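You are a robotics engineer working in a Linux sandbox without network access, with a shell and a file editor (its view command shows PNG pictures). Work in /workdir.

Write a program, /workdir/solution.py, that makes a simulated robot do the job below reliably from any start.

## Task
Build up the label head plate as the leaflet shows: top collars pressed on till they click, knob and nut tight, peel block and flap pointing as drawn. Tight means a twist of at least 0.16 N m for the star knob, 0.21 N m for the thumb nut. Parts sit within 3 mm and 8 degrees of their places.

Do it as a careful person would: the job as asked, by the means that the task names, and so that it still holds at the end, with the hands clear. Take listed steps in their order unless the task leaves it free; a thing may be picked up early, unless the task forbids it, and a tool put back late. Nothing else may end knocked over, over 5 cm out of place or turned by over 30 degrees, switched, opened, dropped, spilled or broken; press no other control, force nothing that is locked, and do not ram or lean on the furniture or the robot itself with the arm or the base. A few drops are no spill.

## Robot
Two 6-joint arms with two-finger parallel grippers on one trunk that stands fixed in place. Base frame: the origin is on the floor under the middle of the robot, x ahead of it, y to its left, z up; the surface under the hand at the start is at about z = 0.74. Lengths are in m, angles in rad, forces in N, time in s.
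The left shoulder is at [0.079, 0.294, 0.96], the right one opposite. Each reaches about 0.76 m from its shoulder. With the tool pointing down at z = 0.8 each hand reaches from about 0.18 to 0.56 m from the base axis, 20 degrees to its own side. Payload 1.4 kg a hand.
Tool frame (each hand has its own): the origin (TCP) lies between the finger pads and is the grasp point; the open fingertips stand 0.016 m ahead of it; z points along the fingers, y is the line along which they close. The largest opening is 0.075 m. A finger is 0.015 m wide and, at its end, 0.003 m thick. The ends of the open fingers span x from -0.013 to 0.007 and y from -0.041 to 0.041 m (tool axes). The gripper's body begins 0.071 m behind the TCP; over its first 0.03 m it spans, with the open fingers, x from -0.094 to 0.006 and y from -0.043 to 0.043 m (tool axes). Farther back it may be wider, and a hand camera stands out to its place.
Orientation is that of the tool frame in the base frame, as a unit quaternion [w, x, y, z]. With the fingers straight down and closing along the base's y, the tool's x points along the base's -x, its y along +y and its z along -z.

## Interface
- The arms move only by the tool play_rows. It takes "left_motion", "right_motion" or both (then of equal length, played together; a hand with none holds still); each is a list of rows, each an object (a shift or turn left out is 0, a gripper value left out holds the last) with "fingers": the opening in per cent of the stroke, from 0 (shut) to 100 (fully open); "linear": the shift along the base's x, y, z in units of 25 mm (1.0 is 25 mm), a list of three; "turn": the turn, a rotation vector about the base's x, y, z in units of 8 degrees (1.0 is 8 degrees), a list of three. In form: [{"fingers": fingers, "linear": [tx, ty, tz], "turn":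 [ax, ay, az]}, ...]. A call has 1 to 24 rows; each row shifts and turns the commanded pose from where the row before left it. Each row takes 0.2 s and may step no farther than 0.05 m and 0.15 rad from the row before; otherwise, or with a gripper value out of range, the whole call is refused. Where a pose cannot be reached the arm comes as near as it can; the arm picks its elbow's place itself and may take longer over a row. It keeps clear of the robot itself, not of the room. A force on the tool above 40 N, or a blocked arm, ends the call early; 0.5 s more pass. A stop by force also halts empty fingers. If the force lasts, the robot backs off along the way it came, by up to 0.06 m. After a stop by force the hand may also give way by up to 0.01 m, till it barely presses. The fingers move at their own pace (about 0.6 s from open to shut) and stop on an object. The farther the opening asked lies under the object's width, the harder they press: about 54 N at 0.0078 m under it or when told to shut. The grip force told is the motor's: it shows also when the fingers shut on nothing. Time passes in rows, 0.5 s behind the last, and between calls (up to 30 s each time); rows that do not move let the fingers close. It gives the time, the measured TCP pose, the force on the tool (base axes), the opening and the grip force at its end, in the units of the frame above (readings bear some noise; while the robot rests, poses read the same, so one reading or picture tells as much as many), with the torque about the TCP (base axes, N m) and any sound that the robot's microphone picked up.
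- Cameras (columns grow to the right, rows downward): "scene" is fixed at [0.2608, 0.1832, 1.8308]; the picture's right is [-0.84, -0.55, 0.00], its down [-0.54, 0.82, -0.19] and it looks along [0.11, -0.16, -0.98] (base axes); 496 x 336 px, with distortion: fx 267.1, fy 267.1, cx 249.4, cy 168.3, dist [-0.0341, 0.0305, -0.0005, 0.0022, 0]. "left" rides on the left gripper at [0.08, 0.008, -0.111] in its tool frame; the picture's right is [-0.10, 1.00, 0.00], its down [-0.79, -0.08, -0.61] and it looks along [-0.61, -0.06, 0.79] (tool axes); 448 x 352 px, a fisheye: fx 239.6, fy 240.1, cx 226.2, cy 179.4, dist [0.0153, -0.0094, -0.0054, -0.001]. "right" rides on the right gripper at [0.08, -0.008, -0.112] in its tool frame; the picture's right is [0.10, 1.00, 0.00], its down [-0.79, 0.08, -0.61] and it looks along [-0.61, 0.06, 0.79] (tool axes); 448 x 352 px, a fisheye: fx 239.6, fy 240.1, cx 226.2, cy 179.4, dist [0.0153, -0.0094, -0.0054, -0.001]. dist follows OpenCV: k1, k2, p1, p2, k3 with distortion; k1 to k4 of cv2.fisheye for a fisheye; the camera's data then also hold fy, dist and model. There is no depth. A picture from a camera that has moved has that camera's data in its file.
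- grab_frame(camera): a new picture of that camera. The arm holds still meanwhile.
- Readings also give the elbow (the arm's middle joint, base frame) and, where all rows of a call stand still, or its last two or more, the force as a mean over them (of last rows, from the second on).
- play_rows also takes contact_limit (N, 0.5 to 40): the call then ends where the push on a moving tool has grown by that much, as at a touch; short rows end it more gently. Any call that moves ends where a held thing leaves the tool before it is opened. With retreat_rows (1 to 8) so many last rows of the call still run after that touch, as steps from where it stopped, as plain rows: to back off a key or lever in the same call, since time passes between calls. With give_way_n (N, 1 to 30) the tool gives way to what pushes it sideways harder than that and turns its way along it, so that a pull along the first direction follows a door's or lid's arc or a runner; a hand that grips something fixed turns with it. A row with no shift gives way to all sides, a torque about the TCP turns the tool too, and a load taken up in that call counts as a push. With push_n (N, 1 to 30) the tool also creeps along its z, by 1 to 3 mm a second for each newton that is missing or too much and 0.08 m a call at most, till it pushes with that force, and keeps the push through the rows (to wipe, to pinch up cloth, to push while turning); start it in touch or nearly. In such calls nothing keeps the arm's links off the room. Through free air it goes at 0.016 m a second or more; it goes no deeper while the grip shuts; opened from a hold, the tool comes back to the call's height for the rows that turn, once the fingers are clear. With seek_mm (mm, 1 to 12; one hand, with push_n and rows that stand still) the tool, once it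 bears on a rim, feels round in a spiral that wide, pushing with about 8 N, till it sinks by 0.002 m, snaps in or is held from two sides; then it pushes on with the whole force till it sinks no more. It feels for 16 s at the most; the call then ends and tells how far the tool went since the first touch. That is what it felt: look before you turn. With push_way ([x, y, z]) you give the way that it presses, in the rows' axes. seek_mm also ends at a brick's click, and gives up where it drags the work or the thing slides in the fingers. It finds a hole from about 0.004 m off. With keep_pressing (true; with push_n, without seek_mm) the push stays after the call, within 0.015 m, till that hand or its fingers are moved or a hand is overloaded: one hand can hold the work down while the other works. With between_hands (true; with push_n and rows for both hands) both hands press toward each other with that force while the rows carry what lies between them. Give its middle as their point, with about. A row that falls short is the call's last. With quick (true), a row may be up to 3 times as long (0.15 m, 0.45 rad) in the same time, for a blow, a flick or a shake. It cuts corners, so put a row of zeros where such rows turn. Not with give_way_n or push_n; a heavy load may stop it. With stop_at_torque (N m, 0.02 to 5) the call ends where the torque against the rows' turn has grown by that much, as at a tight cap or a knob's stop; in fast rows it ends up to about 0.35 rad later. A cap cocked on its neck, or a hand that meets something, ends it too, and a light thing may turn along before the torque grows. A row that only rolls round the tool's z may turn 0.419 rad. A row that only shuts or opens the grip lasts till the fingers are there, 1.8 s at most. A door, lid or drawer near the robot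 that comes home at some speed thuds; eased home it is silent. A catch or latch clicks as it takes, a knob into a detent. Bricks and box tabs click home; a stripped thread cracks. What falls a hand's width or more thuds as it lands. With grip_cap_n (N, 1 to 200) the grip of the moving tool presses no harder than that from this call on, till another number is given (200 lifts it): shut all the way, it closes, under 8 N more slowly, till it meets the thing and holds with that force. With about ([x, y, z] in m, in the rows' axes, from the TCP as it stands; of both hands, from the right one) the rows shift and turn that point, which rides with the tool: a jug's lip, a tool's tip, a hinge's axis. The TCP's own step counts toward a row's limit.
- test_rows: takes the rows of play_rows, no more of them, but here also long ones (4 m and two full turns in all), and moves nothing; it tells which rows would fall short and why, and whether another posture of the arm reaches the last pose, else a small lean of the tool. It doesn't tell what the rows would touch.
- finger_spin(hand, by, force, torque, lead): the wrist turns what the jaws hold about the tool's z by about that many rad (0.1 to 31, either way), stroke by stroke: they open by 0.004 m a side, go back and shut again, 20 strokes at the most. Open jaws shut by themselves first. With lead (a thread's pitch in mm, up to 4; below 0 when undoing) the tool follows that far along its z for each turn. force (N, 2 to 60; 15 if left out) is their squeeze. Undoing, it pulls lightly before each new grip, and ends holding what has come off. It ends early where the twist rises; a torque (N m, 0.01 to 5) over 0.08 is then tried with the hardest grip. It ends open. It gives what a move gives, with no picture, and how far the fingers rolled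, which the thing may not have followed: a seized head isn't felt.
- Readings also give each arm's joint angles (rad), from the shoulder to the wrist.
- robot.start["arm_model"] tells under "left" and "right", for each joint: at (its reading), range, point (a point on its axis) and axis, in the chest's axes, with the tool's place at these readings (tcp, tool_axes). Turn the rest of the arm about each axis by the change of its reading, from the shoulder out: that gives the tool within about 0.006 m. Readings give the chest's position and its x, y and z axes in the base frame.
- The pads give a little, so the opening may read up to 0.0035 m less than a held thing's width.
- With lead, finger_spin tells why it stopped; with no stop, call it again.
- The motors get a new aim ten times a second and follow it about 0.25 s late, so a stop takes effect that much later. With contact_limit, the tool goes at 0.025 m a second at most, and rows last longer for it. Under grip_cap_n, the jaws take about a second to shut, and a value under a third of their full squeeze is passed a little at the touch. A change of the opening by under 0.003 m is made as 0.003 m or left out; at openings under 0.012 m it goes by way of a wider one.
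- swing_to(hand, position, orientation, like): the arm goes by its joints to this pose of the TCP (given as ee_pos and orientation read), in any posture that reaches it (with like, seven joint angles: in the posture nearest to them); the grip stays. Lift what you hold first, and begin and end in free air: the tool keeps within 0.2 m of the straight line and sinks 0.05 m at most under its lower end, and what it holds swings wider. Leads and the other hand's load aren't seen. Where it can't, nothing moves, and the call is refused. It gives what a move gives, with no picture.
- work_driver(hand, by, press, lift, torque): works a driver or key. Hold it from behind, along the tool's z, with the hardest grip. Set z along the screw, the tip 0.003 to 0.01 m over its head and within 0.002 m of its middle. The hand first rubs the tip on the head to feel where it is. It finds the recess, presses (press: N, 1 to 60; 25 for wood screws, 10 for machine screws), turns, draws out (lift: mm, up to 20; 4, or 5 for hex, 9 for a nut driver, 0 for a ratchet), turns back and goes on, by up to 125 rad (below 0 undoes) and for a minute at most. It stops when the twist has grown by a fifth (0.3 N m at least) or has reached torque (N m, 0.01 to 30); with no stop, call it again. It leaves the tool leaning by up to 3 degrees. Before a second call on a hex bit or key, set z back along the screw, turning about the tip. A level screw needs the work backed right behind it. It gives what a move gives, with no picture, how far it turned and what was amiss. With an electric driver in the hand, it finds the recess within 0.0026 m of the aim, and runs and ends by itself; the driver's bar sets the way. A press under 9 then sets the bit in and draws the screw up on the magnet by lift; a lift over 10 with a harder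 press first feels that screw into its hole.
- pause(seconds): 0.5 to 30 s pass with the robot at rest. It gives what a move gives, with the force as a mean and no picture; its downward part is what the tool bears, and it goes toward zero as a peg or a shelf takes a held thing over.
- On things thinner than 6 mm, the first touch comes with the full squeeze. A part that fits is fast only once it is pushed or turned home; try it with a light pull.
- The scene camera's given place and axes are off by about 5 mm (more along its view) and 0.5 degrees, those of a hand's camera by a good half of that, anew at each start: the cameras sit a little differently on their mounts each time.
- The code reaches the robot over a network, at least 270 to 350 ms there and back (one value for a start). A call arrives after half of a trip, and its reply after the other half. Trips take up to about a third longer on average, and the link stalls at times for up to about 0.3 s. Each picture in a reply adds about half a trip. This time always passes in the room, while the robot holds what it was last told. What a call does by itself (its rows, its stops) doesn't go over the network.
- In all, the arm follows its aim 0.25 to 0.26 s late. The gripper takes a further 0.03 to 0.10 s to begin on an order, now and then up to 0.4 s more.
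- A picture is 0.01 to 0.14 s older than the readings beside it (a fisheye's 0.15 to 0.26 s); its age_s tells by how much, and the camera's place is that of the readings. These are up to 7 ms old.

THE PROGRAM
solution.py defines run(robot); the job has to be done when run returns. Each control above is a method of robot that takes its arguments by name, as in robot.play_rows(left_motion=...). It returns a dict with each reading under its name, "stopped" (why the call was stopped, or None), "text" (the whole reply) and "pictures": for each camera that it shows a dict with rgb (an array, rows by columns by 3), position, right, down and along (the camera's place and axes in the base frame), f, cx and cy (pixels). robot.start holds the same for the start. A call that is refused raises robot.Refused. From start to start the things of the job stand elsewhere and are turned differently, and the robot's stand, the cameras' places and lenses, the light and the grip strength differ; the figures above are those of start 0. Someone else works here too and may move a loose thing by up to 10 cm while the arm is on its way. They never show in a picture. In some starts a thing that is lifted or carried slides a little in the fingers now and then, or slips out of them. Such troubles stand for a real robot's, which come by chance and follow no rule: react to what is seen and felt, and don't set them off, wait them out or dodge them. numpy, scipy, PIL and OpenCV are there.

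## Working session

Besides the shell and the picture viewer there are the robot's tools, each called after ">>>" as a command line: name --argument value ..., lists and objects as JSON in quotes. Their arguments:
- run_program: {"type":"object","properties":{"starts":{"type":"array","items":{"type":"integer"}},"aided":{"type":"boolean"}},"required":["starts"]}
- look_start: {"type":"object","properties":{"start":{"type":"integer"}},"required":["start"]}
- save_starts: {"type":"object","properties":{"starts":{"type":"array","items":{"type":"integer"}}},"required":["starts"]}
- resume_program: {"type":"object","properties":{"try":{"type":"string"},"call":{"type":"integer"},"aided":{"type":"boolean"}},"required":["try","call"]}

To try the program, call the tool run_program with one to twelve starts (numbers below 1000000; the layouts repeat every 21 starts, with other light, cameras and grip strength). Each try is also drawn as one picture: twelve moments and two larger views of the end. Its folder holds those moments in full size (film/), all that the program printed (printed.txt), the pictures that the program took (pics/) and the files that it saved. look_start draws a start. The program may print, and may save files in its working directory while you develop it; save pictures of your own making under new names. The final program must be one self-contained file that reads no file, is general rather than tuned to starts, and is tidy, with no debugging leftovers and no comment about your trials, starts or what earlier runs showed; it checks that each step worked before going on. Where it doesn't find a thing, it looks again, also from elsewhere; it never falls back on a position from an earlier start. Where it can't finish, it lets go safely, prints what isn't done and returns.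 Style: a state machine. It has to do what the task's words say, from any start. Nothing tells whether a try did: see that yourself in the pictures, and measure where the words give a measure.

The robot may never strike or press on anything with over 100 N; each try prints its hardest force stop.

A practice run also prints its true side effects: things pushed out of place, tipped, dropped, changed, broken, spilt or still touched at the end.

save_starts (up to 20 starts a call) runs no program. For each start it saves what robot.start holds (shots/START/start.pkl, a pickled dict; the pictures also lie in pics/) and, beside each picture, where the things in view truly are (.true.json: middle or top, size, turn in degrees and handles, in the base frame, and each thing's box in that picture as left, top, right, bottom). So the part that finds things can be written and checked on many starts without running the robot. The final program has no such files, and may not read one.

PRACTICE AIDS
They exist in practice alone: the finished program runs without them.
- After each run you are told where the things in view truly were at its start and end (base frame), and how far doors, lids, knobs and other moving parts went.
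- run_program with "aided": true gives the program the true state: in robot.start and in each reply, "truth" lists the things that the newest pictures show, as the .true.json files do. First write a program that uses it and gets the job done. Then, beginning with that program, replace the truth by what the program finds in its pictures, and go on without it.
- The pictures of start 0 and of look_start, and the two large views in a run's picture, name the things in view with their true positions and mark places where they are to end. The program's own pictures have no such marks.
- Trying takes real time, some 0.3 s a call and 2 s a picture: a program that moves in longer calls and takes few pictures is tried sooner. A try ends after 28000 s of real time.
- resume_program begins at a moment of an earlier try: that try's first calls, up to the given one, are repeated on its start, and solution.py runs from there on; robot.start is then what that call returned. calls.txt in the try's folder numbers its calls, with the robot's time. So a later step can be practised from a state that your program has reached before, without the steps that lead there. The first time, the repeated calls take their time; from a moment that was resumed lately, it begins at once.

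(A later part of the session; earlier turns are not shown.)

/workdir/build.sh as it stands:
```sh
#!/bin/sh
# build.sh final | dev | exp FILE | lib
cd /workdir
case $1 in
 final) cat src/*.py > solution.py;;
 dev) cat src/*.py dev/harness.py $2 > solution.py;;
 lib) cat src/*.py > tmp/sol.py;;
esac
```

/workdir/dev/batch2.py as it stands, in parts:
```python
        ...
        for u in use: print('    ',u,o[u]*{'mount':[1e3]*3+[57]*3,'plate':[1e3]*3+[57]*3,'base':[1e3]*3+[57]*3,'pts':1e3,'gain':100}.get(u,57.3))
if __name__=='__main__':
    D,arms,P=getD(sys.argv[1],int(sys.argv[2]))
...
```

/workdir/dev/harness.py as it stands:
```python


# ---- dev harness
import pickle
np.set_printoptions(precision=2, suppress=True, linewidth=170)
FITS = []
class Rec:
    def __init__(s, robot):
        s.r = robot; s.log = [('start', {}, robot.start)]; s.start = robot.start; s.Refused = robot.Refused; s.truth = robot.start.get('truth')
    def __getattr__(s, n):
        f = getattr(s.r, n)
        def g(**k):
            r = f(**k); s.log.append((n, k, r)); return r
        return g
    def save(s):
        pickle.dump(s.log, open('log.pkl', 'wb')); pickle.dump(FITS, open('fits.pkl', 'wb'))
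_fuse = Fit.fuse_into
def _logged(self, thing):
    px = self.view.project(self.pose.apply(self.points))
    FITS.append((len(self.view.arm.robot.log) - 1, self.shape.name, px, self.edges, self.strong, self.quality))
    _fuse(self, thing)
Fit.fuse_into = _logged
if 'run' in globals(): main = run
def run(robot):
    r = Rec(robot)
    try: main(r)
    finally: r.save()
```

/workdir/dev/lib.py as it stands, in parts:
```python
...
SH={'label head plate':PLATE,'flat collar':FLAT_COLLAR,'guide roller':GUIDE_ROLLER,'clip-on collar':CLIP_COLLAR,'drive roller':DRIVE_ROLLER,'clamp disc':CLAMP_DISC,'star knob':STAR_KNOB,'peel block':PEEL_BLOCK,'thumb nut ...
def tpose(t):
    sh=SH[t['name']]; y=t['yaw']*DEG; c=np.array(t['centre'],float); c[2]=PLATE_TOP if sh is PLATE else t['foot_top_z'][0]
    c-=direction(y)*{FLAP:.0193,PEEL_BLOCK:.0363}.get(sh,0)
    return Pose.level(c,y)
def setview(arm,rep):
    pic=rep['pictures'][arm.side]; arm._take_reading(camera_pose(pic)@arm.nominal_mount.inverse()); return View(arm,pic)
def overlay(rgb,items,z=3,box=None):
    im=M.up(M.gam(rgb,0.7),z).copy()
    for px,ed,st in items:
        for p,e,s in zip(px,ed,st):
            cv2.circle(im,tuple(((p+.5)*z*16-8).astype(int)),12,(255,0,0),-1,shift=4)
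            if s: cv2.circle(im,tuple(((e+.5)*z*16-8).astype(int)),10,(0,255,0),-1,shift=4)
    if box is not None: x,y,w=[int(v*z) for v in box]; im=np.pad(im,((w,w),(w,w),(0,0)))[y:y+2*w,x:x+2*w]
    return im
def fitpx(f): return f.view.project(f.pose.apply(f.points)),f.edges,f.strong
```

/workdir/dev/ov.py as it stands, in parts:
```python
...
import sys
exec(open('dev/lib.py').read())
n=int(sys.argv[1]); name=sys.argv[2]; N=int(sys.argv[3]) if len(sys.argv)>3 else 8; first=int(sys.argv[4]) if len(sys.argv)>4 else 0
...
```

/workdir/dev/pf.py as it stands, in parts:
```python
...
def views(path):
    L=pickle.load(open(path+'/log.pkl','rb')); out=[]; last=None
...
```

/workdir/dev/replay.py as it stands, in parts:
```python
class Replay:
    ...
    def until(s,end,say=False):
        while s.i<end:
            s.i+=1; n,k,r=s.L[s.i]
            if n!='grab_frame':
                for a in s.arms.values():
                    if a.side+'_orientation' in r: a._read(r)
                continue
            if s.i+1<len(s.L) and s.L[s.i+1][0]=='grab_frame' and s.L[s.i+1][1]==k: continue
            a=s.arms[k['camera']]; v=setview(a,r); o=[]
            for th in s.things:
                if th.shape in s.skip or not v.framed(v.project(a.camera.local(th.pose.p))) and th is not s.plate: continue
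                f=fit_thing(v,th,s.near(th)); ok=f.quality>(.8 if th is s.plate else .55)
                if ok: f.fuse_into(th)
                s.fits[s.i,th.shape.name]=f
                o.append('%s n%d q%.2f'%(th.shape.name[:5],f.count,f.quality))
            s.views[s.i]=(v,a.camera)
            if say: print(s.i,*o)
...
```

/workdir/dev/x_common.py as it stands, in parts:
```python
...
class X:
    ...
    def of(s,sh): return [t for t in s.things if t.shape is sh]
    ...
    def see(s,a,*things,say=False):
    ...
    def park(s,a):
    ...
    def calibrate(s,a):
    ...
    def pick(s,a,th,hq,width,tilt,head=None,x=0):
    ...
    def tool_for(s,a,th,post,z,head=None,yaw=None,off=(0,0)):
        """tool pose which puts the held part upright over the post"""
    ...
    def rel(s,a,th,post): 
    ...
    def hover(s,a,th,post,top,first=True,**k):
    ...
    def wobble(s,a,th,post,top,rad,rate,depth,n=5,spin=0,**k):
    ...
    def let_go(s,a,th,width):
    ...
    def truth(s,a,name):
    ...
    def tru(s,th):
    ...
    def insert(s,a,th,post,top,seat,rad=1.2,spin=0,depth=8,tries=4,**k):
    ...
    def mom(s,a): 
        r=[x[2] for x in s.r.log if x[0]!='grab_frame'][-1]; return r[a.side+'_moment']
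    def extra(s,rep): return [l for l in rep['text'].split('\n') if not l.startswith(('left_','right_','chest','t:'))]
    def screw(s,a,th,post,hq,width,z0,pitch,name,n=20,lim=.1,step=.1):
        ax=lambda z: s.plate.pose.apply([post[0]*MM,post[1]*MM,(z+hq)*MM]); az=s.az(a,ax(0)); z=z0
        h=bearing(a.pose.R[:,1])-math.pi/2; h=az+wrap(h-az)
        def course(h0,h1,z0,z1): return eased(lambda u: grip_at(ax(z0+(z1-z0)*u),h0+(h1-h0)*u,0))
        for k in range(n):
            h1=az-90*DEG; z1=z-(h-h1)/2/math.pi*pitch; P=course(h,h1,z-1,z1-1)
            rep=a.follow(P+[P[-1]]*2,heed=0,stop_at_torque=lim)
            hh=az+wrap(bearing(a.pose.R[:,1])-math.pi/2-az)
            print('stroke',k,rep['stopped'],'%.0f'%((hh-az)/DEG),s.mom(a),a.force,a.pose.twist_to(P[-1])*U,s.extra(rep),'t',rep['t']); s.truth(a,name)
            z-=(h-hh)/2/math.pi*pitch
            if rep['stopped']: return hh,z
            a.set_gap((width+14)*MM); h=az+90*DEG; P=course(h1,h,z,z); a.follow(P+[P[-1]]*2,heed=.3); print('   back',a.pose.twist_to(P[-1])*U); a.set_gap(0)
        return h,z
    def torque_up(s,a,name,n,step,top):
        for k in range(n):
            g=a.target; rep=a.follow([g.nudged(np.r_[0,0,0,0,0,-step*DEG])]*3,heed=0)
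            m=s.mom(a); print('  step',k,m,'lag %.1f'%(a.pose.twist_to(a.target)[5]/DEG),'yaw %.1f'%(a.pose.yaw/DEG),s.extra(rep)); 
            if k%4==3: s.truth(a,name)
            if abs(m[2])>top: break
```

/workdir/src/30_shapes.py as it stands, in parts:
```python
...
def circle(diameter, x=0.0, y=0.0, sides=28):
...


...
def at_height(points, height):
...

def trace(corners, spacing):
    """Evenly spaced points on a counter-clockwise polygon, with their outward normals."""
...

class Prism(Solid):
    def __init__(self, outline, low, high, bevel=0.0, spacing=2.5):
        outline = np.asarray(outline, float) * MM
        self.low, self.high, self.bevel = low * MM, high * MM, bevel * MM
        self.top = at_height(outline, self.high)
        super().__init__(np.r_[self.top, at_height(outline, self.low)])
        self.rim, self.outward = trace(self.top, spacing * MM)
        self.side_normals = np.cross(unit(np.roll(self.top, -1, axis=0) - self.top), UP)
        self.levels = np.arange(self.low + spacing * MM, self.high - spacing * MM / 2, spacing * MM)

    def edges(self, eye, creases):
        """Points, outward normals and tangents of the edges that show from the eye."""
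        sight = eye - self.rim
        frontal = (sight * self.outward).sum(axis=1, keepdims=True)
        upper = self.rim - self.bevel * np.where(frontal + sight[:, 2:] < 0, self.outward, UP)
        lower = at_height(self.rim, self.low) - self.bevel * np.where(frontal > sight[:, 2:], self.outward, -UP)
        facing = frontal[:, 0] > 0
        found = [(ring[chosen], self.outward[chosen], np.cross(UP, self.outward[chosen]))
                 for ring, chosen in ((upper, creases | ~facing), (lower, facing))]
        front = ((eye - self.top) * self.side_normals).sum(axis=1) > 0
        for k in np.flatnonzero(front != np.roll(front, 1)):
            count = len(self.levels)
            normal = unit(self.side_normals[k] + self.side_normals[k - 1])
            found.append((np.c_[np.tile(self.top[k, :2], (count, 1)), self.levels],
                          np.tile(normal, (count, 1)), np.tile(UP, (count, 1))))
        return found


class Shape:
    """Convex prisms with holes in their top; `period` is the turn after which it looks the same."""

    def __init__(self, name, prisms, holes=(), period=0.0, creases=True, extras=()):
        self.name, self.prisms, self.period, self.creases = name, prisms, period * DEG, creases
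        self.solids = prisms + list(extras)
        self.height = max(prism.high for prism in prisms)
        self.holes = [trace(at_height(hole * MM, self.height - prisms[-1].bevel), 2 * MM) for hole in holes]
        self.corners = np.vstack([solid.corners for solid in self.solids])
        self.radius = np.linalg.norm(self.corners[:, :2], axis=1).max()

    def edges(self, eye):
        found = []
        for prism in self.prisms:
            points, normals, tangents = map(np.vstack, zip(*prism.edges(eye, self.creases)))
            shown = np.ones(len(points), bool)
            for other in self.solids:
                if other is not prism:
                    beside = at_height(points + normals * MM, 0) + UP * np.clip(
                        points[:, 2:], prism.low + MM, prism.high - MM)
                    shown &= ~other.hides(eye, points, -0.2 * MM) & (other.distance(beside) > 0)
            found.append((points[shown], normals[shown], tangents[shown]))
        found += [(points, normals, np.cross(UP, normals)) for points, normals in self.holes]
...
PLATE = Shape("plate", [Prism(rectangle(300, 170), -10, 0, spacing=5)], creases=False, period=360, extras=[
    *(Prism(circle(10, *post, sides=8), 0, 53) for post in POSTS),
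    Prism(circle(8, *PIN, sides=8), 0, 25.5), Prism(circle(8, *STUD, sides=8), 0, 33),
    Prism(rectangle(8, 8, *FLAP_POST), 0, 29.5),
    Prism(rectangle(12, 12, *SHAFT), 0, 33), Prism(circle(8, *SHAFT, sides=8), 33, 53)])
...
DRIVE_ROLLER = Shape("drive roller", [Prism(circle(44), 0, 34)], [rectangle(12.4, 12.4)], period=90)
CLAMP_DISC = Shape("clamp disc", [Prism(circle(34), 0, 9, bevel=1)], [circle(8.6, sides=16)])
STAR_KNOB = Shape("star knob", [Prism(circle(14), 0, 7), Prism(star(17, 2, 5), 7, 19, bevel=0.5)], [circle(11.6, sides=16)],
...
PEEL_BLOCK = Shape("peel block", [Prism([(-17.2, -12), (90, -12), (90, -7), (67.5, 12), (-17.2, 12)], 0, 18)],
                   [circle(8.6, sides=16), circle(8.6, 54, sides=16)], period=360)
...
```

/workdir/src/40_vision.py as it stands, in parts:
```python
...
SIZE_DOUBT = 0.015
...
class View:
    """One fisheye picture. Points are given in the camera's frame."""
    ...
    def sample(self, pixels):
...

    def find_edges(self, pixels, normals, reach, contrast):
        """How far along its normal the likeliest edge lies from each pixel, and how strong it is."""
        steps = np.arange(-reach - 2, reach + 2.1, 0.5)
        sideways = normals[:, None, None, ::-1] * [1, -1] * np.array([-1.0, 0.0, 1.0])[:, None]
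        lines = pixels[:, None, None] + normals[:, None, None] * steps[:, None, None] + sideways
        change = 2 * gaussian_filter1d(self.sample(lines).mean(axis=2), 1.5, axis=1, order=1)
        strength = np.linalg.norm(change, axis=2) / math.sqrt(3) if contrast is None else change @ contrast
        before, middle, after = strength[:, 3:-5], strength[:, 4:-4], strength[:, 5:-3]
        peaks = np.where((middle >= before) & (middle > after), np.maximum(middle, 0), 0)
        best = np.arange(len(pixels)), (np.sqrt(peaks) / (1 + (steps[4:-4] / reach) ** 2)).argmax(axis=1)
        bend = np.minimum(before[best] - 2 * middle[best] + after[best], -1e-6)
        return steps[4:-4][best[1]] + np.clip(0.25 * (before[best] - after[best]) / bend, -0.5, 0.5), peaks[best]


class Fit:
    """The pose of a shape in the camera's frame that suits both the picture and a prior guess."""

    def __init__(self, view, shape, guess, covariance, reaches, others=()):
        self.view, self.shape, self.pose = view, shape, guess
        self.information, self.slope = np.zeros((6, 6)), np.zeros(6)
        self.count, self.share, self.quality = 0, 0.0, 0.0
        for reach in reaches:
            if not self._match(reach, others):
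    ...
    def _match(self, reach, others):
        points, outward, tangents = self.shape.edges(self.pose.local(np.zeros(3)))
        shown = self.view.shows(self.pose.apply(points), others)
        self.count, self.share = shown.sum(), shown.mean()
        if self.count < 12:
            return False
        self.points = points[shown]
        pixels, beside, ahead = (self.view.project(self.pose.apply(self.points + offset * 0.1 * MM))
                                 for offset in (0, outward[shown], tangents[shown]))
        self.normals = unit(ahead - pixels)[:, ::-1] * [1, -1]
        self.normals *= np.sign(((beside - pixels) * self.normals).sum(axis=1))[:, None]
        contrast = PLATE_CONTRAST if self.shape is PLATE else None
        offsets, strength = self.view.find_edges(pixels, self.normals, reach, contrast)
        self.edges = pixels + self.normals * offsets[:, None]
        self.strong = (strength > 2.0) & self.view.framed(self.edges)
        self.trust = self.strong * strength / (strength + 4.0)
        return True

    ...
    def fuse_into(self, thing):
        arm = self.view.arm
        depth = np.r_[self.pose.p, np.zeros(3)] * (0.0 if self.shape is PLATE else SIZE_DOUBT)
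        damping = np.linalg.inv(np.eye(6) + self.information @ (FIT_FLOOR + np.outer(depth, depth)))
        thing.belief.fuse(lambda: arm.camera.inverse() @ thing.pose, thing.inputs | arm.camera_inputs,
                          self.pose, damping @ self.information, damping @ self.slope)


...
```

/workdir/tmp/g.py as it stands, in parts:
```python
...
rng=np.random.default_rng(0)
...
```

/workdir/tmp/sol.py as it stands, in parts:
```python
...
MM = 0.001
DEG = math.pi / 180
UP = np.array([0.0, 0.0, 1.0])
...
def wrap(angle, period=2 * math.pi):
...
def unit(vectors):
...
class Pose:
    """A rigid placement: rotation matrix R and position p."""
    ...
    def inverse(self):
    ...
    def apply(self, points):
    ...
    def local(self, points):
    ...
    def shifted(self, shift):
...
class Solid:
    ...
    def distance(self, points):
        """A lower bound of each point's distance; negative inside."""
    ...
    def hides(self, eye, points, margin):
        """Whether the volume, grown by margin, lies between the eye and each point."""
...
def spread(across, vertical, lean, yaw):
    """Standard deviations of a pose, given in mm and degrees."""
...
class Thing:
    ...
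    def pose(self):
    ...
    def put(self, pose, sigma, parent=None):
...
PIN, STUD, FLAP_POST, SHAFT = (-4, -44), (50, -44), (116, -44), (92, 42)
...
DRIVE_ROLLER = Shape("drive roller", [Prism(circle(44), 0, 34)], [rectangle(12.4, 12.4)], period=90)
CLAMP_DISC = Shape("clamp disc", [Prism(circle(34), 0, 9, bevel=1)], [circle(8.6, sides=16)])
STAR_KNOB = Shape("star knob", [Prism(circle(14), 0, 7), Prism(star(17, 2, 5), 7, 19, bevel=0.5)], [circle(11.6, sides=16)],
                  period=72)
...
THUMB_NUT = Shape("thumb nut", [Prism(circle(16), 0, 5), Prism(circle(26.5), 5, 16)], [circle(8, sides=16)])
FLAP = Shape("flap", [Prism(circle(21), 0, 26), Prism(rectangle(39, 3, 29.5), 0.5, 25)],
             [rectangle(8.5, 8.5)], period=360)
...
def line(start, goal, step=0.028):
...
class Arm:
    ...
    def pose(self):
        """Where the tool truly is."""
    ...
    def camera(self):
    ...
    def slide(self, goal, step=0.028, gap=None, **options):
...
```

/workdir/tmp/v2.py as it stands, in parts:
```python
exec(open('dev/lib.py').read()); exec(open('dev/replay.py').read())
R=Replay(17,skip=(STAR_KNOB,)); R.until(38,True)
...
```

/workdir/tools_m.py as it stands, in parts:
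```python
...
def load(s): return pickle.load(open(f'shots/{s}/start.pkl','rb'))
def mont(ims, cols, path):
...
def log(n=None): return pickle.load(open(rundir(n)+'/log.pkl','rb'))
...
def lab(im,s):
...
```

View /workdir/tmp/a.png

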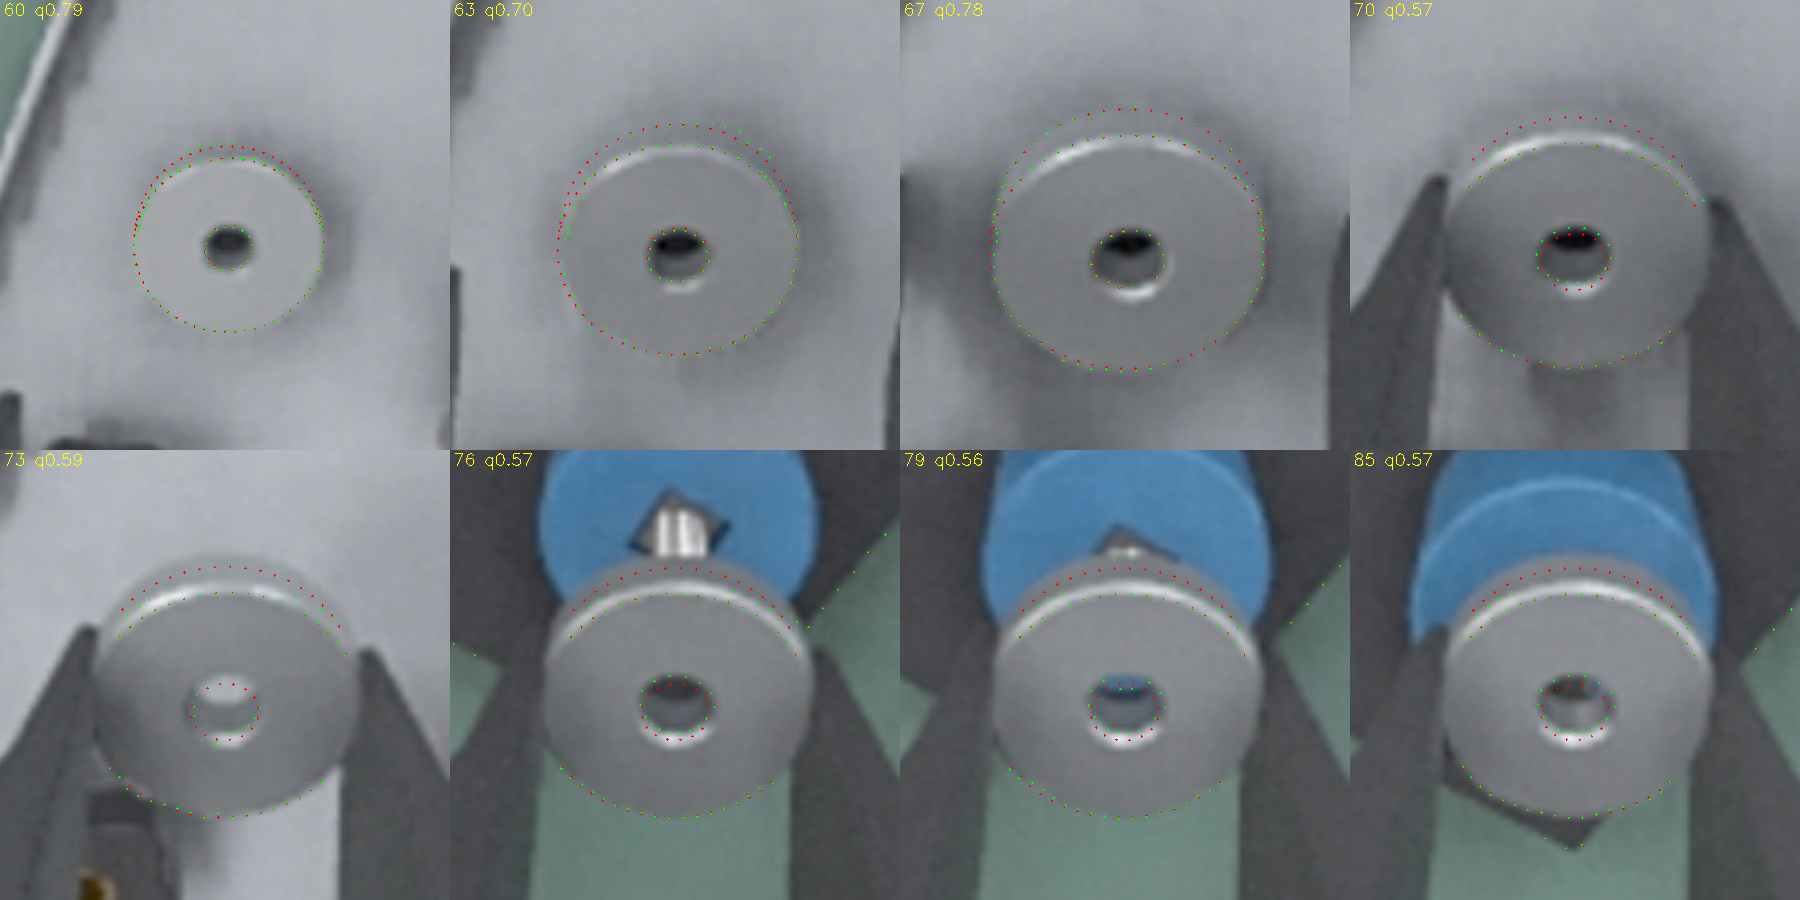

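```bash
cd /workdir; python3 - <<'EOF'
s=open('src/30_shapes.py').read()
a=s.index('    def edges(self, eye, creases)'); b=s.index('POSTS =')
s=s[:a]+'''    def edges(self, eye, creases):
        """Points, outward normals and tangents of the edges that show, and which are bevels seen face on."""
        sight = eye - self.rim
        frontal = (sight * self.outward).sum(axis=1, keepdims=True)
        facing = frontal[:, 0] > 0
        upper = self.rim - self.bevel * np.where(frontal + sight[:, 2:] < 0, self.outward, UP)
        lower = at_height(self.rim, self.low) - self.bevel * np.where(frontal > sight[:, 2:], self.outward, -UP)
        middle = self.rim - self.bevel * (self.outward + UP) / 2
        found = [ring_edges(upper[~facing], self.outward[~facing], False),
                 ring_edges(lower[facing], self.outward[facing], False),
                 ring_edges(middle[facing & creases], self.outward[facing & creases], True)]
        front = ((eye - self.top) * self.side_normals).sum(axis=1) > 0
        for k in np.flatnonzero(front != np.roll(front, 1)):
            count = len(self.levels)
            normal = unit(self.side_normals[k] + self.side_normals[k - 1])
            found.append((np.c_[np.tile(self.top[k, :2], (count, 1)), self.levels],
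                          np.tile(normal, (count, 1)), np.tile(UP, (count, 1)), np.zeros(count, bool)))
        return map(np.concatenate, zip(*found))


class Shape:
    """Prisms with holes in their top; `period` is the turn after which it looks the same."""

    def __init__(self, name, prisms, holes=(), period=0.0, creases=True, extras=()):
        self.name, self.prisms, self.period, self.creases = name, prisms, period * DEG, creases
        self.solids = prisms + list(extras)
        self.height = max(prism.high for prism in prisms)
        self.holes = [ring_edges(*trace(at_height(hole * MM, self.height - prisms[-1].bevel / 2), 2 * MM), True)
                      for hole in holes]
        self.corners = np.vstack([solid.corners for solid in self.solids])
        self.radius = np.linalg.norm(self.corners[:, :2], axis=1).max()

    def edges(self, eye):
        found = list(self.holes)
        for prism in self.prisms:
            points, normals, tangents, soft = prism.edges(eye, self.creases)
            shown = np.ones(len(points), bool)
            for other in self.solids:
                if other is not prism:
                    beside = at_height(points + normals * MM, 0) + UP * np.clip(
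                        points[:, 2:], prism.low + MM, prism.high - MM)
                    shown &= ~other.hides(eye, points, -0.2 * MM) & (other.distance(beside) > 0)
            found.append((points[shown], normals[shown], tangents[shown], soft[shown]))
        return map(np.concatenate, zip(*found))


'''+s[b:]
s=s.replace('''class Prism(Solid):''','''def ring_edges(points, normals, soft):
    return points, normals, np.cross(UP, normals), np.full(len(points), soft)


class Prism(Solid):''')
s=s.replace('bevel=1)], [circle(8.6, sides=16)]','bevel=1)], [circle(9.6, sides=16)]')
open('src/30_shapes.py','w').write(s)
s=open('src/40_vision.py').read()
a=s.index('    def find_edges'); b=s.index('class Fit')
s=s[:a]+'''    def find_edges(self, pixels, normals, soft, reach, contrast):
        """How far along its normal the likeliest edge lies from each pixel, and how strong it is.

        A soft edge may show as a step or as a line."""
        steps = np.arange(-reach - 3, reach + 3.1, 0.5)
        sideways = normals[:, None, None, ::-1] * [1, -1] * np.array([-1.0, 0.0, 1.0])[:, None]
        lines = pixels[:, None, None] + normals[:, None, None] * steps[:, None, None] + sideways
        colours = self.sample(lines).mean(axis=2)
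        change = 2 * gaussian_filter1d(colours, 1.5, axis=1, order=1)
        strength = np.linalg.norm(change, axis=2) / math.sqrt(3) if contrast is None else change @ contrast
        if soft.any():
            slope, curve = (gaussian_filter1d(colours[soft], 2.0, axis=1, order=k, truncate=6) for k in (1, 2))
            strength[soft] = 2 * np.sqrt((slope ** 2 + (1.6 * curve) ** 2).mean(axis=2))
        before, middle, after = strength[:, 5:-7], strength[:, 6:-6], strength[:, 7:-5]
        peaks = np.where((middle >= before) & (middle > after), np.maximum(middle, 0), 0)
        best = np.arange(len(pixels)), (np.sqrt(peaks) / (1 + (steps[6:-6] / reach) ** 2)).argmax(axis=1)
        bend = np.minimum(before[best] - 2 * middle[best] + after[best], -1e-6)
        return steps[6:-6][best[1]] + np.clip(0.25 * (before[best] - after[best]) / bend, -0.5, 0.5), peaks[best]


'''+s[b:]
s=s.replace('points, outward, tangents = self.shape.edges','points, outward, tangents, soft = self.shape.edges')
s=s.replace('self.view.find_edges(pixels, self.normals, reach, contrast)','self.view.find_edges(pixels, self.normals, soft[shown], reach, contrast)')
s=s.replace('self.trust = self.strong * strength / (strength + 4.0)','self.trust = self.strong * strength / (strength + 4.0) * np.where(soft[shown], 0.4, 1.0)')
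open('src/40_vision.py','w').write(s)
EOF
cat > dev/bias.py <<'EOF'
# pure-vision depth bias of parts vs truth, camera from plate-only EKF
import sys
exec(open('dev/lib.py').read()); exec(open('dev/replay.py').read())
def cams(n):
    f='tmp/cams%d.pkl'%n
    R=Replay(n,skip=[sh for sh in SH.values() if sh is not PLATE]); R.things=[R.plate]
    if os.path.exists(f): C=pickle.load(open(f,'rb'))
    else:
        C={}
        for i in range(1,len(R.L)):
            if R.L[i][0]=='grab_frame':
                p=[t for t in R.L[i][2].get('truth',[]) if 'plate' in t['name']]
                if p and (np.linalg.norm(tpose(p[0]).p-R.plate.pose.p)>.003): R.plate.put(tpose(p[0]),spread(1,.5,.1,.5))
            R.until(i)
            if i in R.views:
                a=R.views[i][0].arm; q=R.fits[i,'plate']
                C[i]=(a.side,a.stand.value.R,a.stand.value.p,a.offsets.value,a.play.value,a.mount.value.R,a.mount.value.p,a.joints,a.gap,q.count*(q.quality>.8))
        pickle.dump(C,open(f,'wb'))
    for i,(side,sR,sp,o,pl,mR,mp,j,gap,cnt) in C.items():
        a=R.arms[side]; a.stand.value=Pose(sR,sp); a.offsets.value=o; a.play.value=pl; a.mount.value=Pose(mR,mp); a.joints=j; a.gap=gap
        yield i,a,View(a,R.L[i][2]['pictures'][side]),R.L[i][2].get('truth',[]),cnt
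class O:
    def __init__(s,shape,pose): s.shape,s.pose=shape,pose
def bias(runs,names=None,show=None,maxd=.2,mincnt=40):
    out={}; ims=[]; rng=np.random.default_rng(0)
    for n in runs:
        for i,a,v,T,cnt in cams(n):
            if cnt<mincnt: continue
            os_=[]
            for t in T:
                if t['name'] in SH and t['tilt']<=3:
                    sh=SH[t['name']]; p=tpose(t)
                    if sh is not PLATE and t['tilt']: p=p.shifted([0,0,t['centre'][2]-sh.height/2-p.p[2]])
                    os_.append(O(sh,p))
            for o in os_:
                if o.shape is PLATE or names and o.shape.name[:4] not in names: continue
                g=a.camera.inverse()@o.pose; d=np.linalg.norm(g.p)
                if d>maxd: continue
                held=np.linalg.norm(a.pose.local(o.pose.p)[:2])<.006 and a.gap<.045 and a.pose.local(o.pose.p)[2]<.04 or (o.shape is PEEL_BLOCK and a.gap<.026 and np.linalg.norm(a.pose.local(o.pose.p))<.05)
                f=Fit(v,o.shape,g.shifted(unit(g.p)*rng.normal()*.002),np.diag(np.square(spread(3,3,1,1))),[4,2.5,2,2],[x for x in os_ if x is not o and (x.shape is PLATE or np.linalg.norm(x.pose.p-o.pose.p)<.12)])
                if f.share<.5 or f.quality==0: continue
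                e=f.pose.p-g.p; out.setdefault((o.shape.name,bool(held),n),[]).append((e@unit(g.p)*1e3,f.quality))
                if show is not None and held==show:
                    px=fitpx(f); c=px[0].mean(0); ims.append(M.lab(overlay(v.image.astype(np.uint8),[px],4,(c[0],c[1],55)),'%d/%d q%.2f %.1f'%(n,i,f.quality,e@unit(g.p)*1e3)))
    for k in sorted(out):
        x=np.array(out[k]); print('%-15s held %d run %d n %3d depth %5.2f +- %.2f  q %.2f min %.2f'%(*k,len(x),np.median(x[:,0]),x[:,0].std(),x[:,1].mean(),x[:,1].min()))
    if ims: M.mont([ims[int(k)] for k in np.linspace(0,len(ims)-1,min(8,len(ims)))],4,'tmp/a.png')
if __name__=='__main__':
    bias([int(x) for x in sys.argv[1].split(',')],sys.argv[2].split(',') if len(sys.argv)>2 and sys.argv[2]!='-' else None,int(sys.argv[3]) if len(sys.argv)>3 else None)
EOF
time python3 dev/bias.py 14,15,16,17,18,19 - 1
```

```text
Traceback (most recent call last):
  File "/workdir/dev/bias.py", line 49, in <module>
    bias([int(x) for x in sys.argv[1].split(',')],sys.argv[2].split(',') if len(sys.argv)>2 and sys.argv[2]!='-' else None,int(sys.argv[3]) if len(sys.argv)>3 else None)
    ~~~~^^^^^^^^^^^^^^^^^^^^^^^^^^^^^^^^^^^^^^^^^^^^^^^^^^^^^^^^^^^^^^^^^^^^^^^^^^^^^^^^^^^^^^^^^^^^^^^^^^^^^^^^^^^^^^^^^^^^^^^^^^^^^^^^^^^^^^^^^^^^^^^^^^^^^^^^^^^^^^^^^
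  File "/workdir/dev/bias.py", line 27, in bias
    for i,a,v,T,cnt in cams(n):
                       ~~~~^^^
  File "/workdir/dev/bias.py", line 6, in cams
    R=Replay(n,skip=[sh for sh in SH.values() if sh is not PLATE]); R.things=[R.plate]
  File "<string>", line 3, in __init__
  File "/workdir/tmp/sol.py", line 607, in __init__
    self.nominal_mount = self.reading.inverse() @ camera_pose(start["pictures"][side])
                                                              ~~~~~~~~~~~~~~~~~^^^^^^
KeyError: 'left'

real	0m0.960s
user	0m0.664s
sys	0m0.166s
```

View /workdir/tmp/a.png

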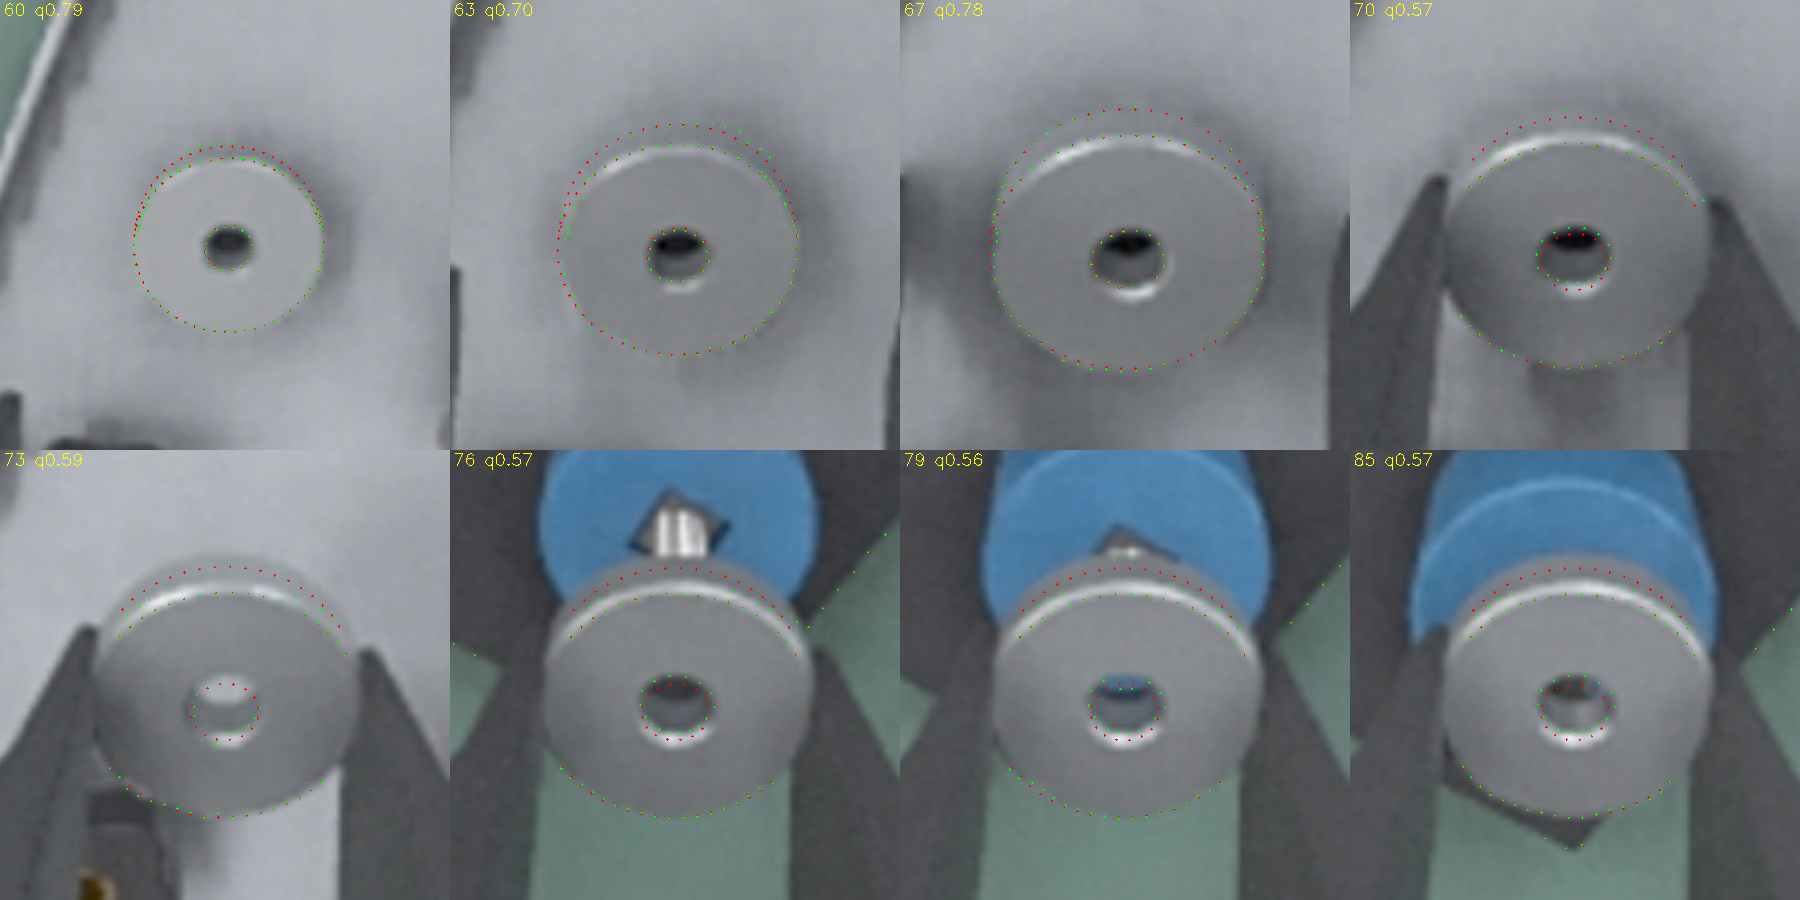

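```bash
cd /workdir; python3 - <<'EOF'
import tools_m as M
for n in (12,13,14,15,16):
    try:
        L=M.log(n); print(n,len(L),list(L[0][2]['pictures']), 'truth' in L[0][2])
    except Exception as e: print(n,e)
EOF
time python3 dev/bias.py 13,17,18,19 - 1
```

```text
12 36 ['scene', 'right', 'left'] True
13 189 ['scene', 'right', 'left'] True
14 4 [] False
15 234 ['scene', 'right', 'left'] True
16 194 ['scene', 'right', 'left'] False
clamp disc      held 0 run 18 n   1 depth -3.15 +- 0.00  q 0.71 min 0.71
clamp disc      held 1 run 17 n  92 depth -0.98 +- 0.70  q 0.76 min 0.68
clamp disc      held 1 run 18 n   5 depth -1.79 +- 0.90  q 0.70 min 0.62
clamp disc      held 1 run 19 n  13 depth -0.78 +- 0.95  q 0.70 min 0.60
drive roller    held 0 run 18 n   3 depth -2.91 +- 1.39  q 0.86 min 0.79
drive roller    held 0 run 19 n  10 depth -0.10 +- 0.65  q 0.94 min 0.89
drive roller    held 1 run 18 n   7 depth  0.04 +- 0.44  q 0.84 min 0.79
drive roller    held 1 run 19 n   8 depth -0.06 +- 0.45  q 0.86 min 0.79
flap            held 0 run 17 n   1 depth  5.03 +- 0.00  q 0.46 min 0.46
star knob       held 0 run 18 n   2 depth -0.43 +- 0.74  q 0.73 min 0.69
star knob       held 1 run 18 n   4 depth  2.19 +- 0.22  q 0.81 min 0.72
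star knob       held 1 run 19 n   5 depth  2.25 +- 0.56  q 0.74 min 0.69
thumb nut       held 0 run 17 n   1 depth -6.02 +- 0.00  q 0.56 min 0.56
real	0m13.415s
user	0m12.510s
sys	0m1.066s
```

View /workdir/tmp/a.png

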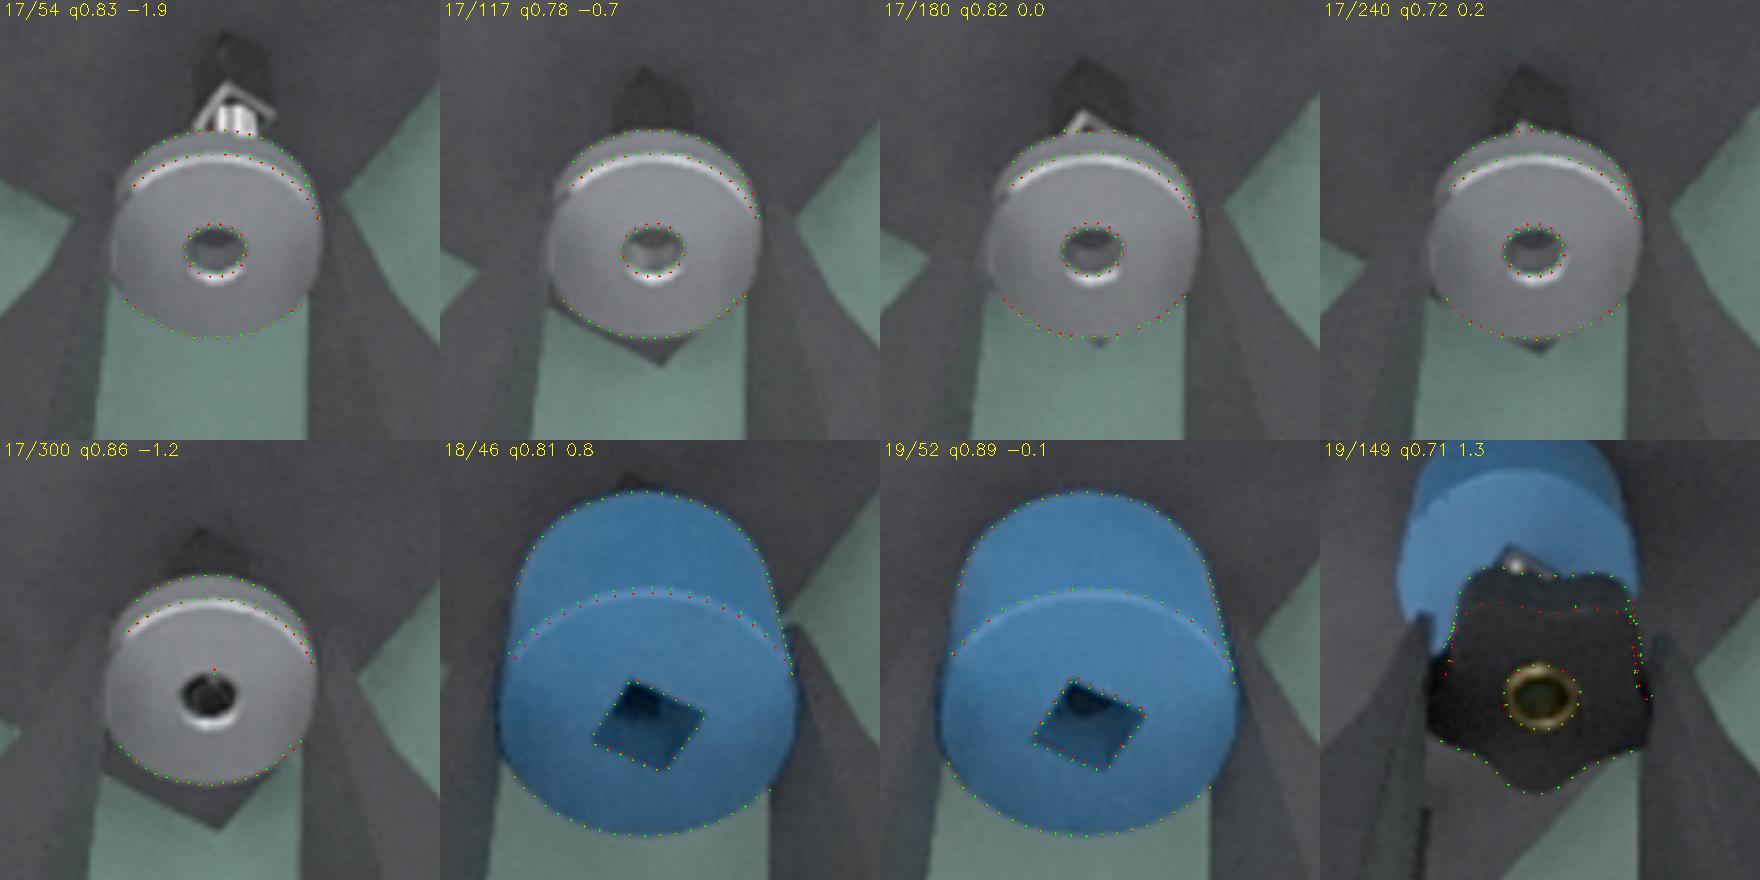

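```bash
cd /workdir; python3 - <<'EOF'
s=open('src/40_vision.py').read()
s=s.replace("depth = np.r_[self.pose.p, np.zeros(3)] * (0.0 if self.shape is PLATE else SIZE_DOUBT)","doubt = 0.0 if self.shape is PLATE else SIZE_DOUBT * (4 if thing.parent is arm else 1)\n        depth = np.r_[self.pose.p, np.zeros(3)] * doubt")
open('src/40_vision.py','w').write(s)
s=open('dev/x_common.py').read()
s=s.replace("return [l for l in rep['text'].split('\\n') if not l.startswith(('left_','right_','chest','t:'))]","return [l for l in rep['text'].split('\\n') if not l.startswith(('left','right','chest','t:'))]")
s=s.replace("return r[a.side+'_moment']","m=np.array(r[a.side+'_moment']); F=np.array(r[a.side+'_ft_force']); w=a.reading.apply(a.chain.wrist_in_tool); return np.r_[m,(m+np.cross(a.reading.p-w,F))[2]]")
s=s.replace("if abs(m[2])>top: break","if abs(m[3])>top: break").replace("stop_at_torque=lim)","**({'stop_at_torque':lim} if lim else {}))")
s=s.replace("if rep['stopped']: return hh,z","if rep['stopped'] or abs(s.mom(a)[3])>.3: return hh,z")
s=s.replace("print('  step',k,m,","print('  step',k,m,a.force,'gap %.1f'%(a.gap*1e3),")
open('dev/x_common.py','w').write(s)
EOF
cat > dev/e_x.py <<'EOF'
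def main(r):
    s=X(r); L,R=s.arms['left'],s.arms['right']; a=R
    s.park(L); s.calibrate(R)
    def yawnear(th,post,period):
        T=s.tool_for(a,th,post,60); y=(T@th.variable.value).yaw
        return y+wrap(s.plate.pose.yaw-y,period*DEG)
    th=s.of(DRIVE_ROLLER)[0]; s.pick(a,th,22,44,0); print('est-true',s.tru(th))
    k=dict(yaw=yawnear(th,SHAFT,90))
    s.insert(a,th,SHAFT,53,None,**k); s.insert(a,th,SHAFT,33,0,spin=3,**k); s.let_go(a,th,44); s.truth(a,'drive')
    th=s.of(CLAMP_DISC)[0]; s.pick(a,th,7,34,0); print('est-true',s.tru(th))
    assert s.insert(a,th,SHAFT,53,34); s.let_go(a,th,34); s.truth(a,'disc')
    th=s.of(STAR_KNOB)[0]; s.pick(a,th,13,38,0); print('est-true',s.tru(th))
    s.insert(a,th,SHAFT,53,None,tries=1); s.truth(a,'knob')
    s.screw(a,th,SHAFT,13,38,51,1.25,'knob',lim=.35)
    s.torque_up(a,'knob',16,2,1.2)
    s.let_go(a,th,40); s.truth(a,'knob')
    th=s.of(PEEL_BLOCK)[0]; s.pick(a,th,11,24,0,head=th.pose.yaw,x=27); print('est-true',s.tru(th))
    k=dict(yaw=s.plate.pose.yaw)
    s.hover(a,th,PIN,33,**k); s.wobble(a,th,PIN,33,1.2,.6,6,**k); print(s.rel(a,th,PIN)); s.see(a,th); print(s.tru(th))
    s.wobble(a,th,PIN,25.5,1.2,.6,8,**k); print(s.rel(a,th,PIN)); s.see(a,th); print(s.tru(th))
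    a.slide(s.tool_for(a,th,PIN,-3,**k),.004,heed=0); print(s.rel(a,th,PIN)); s.let_go(a,th,24); s.truth(a,'block')
    th=s.of(THUMB_NUT)[0]; s.pick(a,th,11,27,0); print('est-true',s.tru(th))
    s.insert(a,th,STUD,33,None,tries=1); s.truth(a,'nut')
    s.screw(a,th,STUD,11,27,31,1.25,'nut',n=26,lim=.35)
    s.torque_up(a,'nut',16,2,1.2)
    s.let_go(a,th,27); s.truth(a,'nut')
    th=s.of(FLAP)[0]; s.pick(a,th,16,22,0,head=th.pose.yaw); print('est-true',s.tru(th))
    s.insert(a,th,FLAP_POST,29.5,0,spin=3,yaw=s.plate.pose.yaw); s.let_go(a,th,22); s.truth(a,'flap')
EOF
cat dev/x_common.py dev/e_x.py > tmp/e.py; ./build.sh dev tmp/e.py; echo "print('.'*3000)" >/dev/null
```

```text
(no output)
```

>>> run_program --starts '[12]' --aided true

```text
start 12: the program ran to its end; ended at 644 s after 358 calls; force stops 0; side effects: none; picture: runs/020_start12/film.png
truly, at the start (base frame, m): label head plate middle [0.363, -0.194, 0.774], turned -10.0 degrees; flat collar middle [0.375, 0.114, 0.75], turned -71.0 degrees; guide roller middle [0.439, 0.136, 0.757], turned -71.0 degrees; flat collar middle [0.396, 0.051, 0.75], turned -71.0 degrees; guide roller middle [0.461, 0.074, 0.757], turned -71.0 degrees; flat collar middle [0.418, -0.011, 0.75], turned -71.0 degrees; guide roller middle [0.482, 0.011, 0.757], turned -71.0 degrees; drive roller middle [0.279, -0.466, 0.761], turned -60.0 degrees; clamp disc middle [0.312, -0.523, 0.748], turned -60.0 degrees; peel block middle [0.355, -0.463, 0.753], turned -60.0 degrees; wipe-down flap middle [0.408, -0.422, 0.757], turned -60.0 degrees; clip-on collar middle [0.503, 0.158, 0.753], turned 19.0 degrees; clip-on collar middle [0.525, 0.096, 0.753], turned 19.0 degrees; clip-on collar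 middle [0.547, 0.034, 0.753], turned 19.0 degrees; star knob middle [0.343, -0.577, 0.753], turned 30.0 degrees; thumb nut middle [0.459, -0.514, 0.752], turned 30.0 degrees
truly, at the end (base frame, m): label head plate middle [0.363, -0.194, 0.774], turned -10.0 degrees; flat collar middle [0.375, 0.114, 0.75], turned -71.0 degrees; guide roller middle [0.439, 0.136, 0.757], turned -71.0 degrees; flat collar middle [0.396, 0.051, 0.75], turned -71.0 degrees; guide roller middle [0.461, 0.074, 0.757], turned -71.0 degrees; flat collar middle [0.418, -0.011, 0.75], turned -71.0 degrees; guide roller middle [0.482, 0.011, 0.757], turned -71.0 degrees; drive roller middle [0.461, -0.169, 0.772], turned -10.0 degrees; clamp disc middle [0.461, -0.169, 0.793], turned 0.0 degrees; peel block middle [0.386, -0.243, 0.764], turned -10.0 degrees; wipe-down flap middle [0.489, -0.261, 0.768], turned -10.0 degrees; clip-on collar middle [0.503, 0.158, 0.753], turned 19.0 degrees; clip-on collar middle [0.525, 0.096, 0.753], turned 19.0 degrees; clip-on collar middle [0.547, 0.034, 0.753], turned 19.0 degrees; star knob middle [0.461, -0.169, 0.815], turned 1.0 degrees; thumb nut middle [0.417, -0.474, 0.752], turned 30.0 degrees
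ing left the tool; the commanded pose is now the measured one'] t 557.4
  truth [] [ 363. -194.  755.] -10
  step 0 [ 0.03 -0.02  0.02 -0.09] [-3.5  -0.81  0.39] gap 0.0 lag -0.1 yaw -91.3 []
  step 1 [-0.01  0.    0.03 -0.07] [-1.94 -0.34  0.62] gap 0.0 lag -0.0 yaw -93.4 []
  step 2 [ 0.01 -0.03  0.   -0.08] [-1.91 -0.15  0.62] gap 0.0 lag -0.3 yaw -95.1 []
  step 3 [-0.03 -0.02  0.   -0.09] [-2.33 -0.44 -0.28] gap 0.0 lag -0.1 yaw -97.3 []
  truth [] [ 363. -194.  755.] -10
  step 4 [-0.04 -0.01  0.04 -0.02] [-1.59  0.07  0.24] gap 0.0 lag -0.2 yaw -99.2 []
  step 5 [ 0.03  0.    0.   -0.1 ] [-2.14 -0.14  0.74] gap 0.0 lag -0.1 yaw -101.4 []
  step 6 [ 0.04  0.01  0.07 -0.06] [-4.85 -1.02  0.69] gap 0.0 lag -0.2 yaw -103.2 []
  step 7 [ 0.01 -0.03  0.03 -0.05] [-4.57 -0.83  0.87] gap 0.0 lag -0.1 yaw -105.4 []
  truth [] [ 363. -194.  755.] -10
  step 8 [0.   0.01 0.03 0.02] [-0.84  0.09 -0.31] gap 0.0 lag -0.2 yaw -107.3 []
  step 9 [ 0.   -0.03  0.04 -0.06] [-3.08 -0.62 -0.27] gap 0.0 lag -0.2 yaw -109.2 []
  step 10 [ 0.02 -0.04  0.05 -0.03] [-2.31 -0.61  0.55] gap 0.0 lag -0.1 yaw -111.4 []
  step 11 [-0.04 -0.02 -0.01 -0.01] [ 0.37 -0.01 -0.29] gap 0.0 lag -0.2 yaw -113.3 []
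  truth [] [ 363. -194.  755.] -10
  step 12 [-0.01 -0.03  0.05  0.06] [-2.39 -0.05  0.22] gap 0.0 lag -0.1 yaw -115.3 []
  step 13 [ 0.   -0.01  0.02 -0.07] [-2.91 -0.44 -0.05] gap 0.0 lag -0.1 yaw -117.3 []
  step 14 [-0.01 -0.03  0.05 -0.06] [-3.27 -0.34  0.94] gap 0.0 lag -0.1 yaw -119.3 []
  step 15 [ 0.03 -0.03  0.01 -0.  ] [-0.88  0.03  0.44] gap 0.0 lag -0.2 yaw -121.2 []
  truth [] [ 363. -194.  755.] -10
  truth [] [ 363. -194.  755.] -10
   see plate n40 q0.95 flap n126 q0.79
   see plate n34 q1.00 flap n124 q0.72
at grasp [ 0.01 -1.2   0.3   0.1   0.04  0.03] [ 1.11 -1.21  1.6  -0.02 -0.15  0.03]
gap 20.8
in hand [-1.32  0.67  8.04] [ 0. -0. -1.]
   see plate n29 q1.00 flap n92 q0.74
   see plate n38 q1.00 flap n91 q0.75
in hand [-1.04 -0.05  8.39] [-0. -0. -1.]
est-true [-0.45  0.21  0.81  1.15  1.   -0.51]
   see plate n73 q1.00 flap n92 q0.86
 hover [ 1.2  -0.54 35.83  0.18 -0.23] est-true [ 0.17  0.6  -0.47  0.13  1.   -0.46]
 wobbled [ 0.56  0.8  20.14  0.55  0.62] [ 0.26  0.43 20.03  0.54  0.49] est-true [ 0.24  0.61 -0.29  0.38  1.    0.27] [ 3.58 -0.44  0.08] None
 seated [0.78 0.45 0.46 0.5  0.18] [0.64 0.14 0.43 0.44 0.15] est-true [-0.37  0.33 -0.89  0.27  1.   -0.07] [-1.13 -0.21  2.82] None
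  truth [([136.0, -44.0, 13.0], 0, 0)] [ 363. -194.  755.] -10
```

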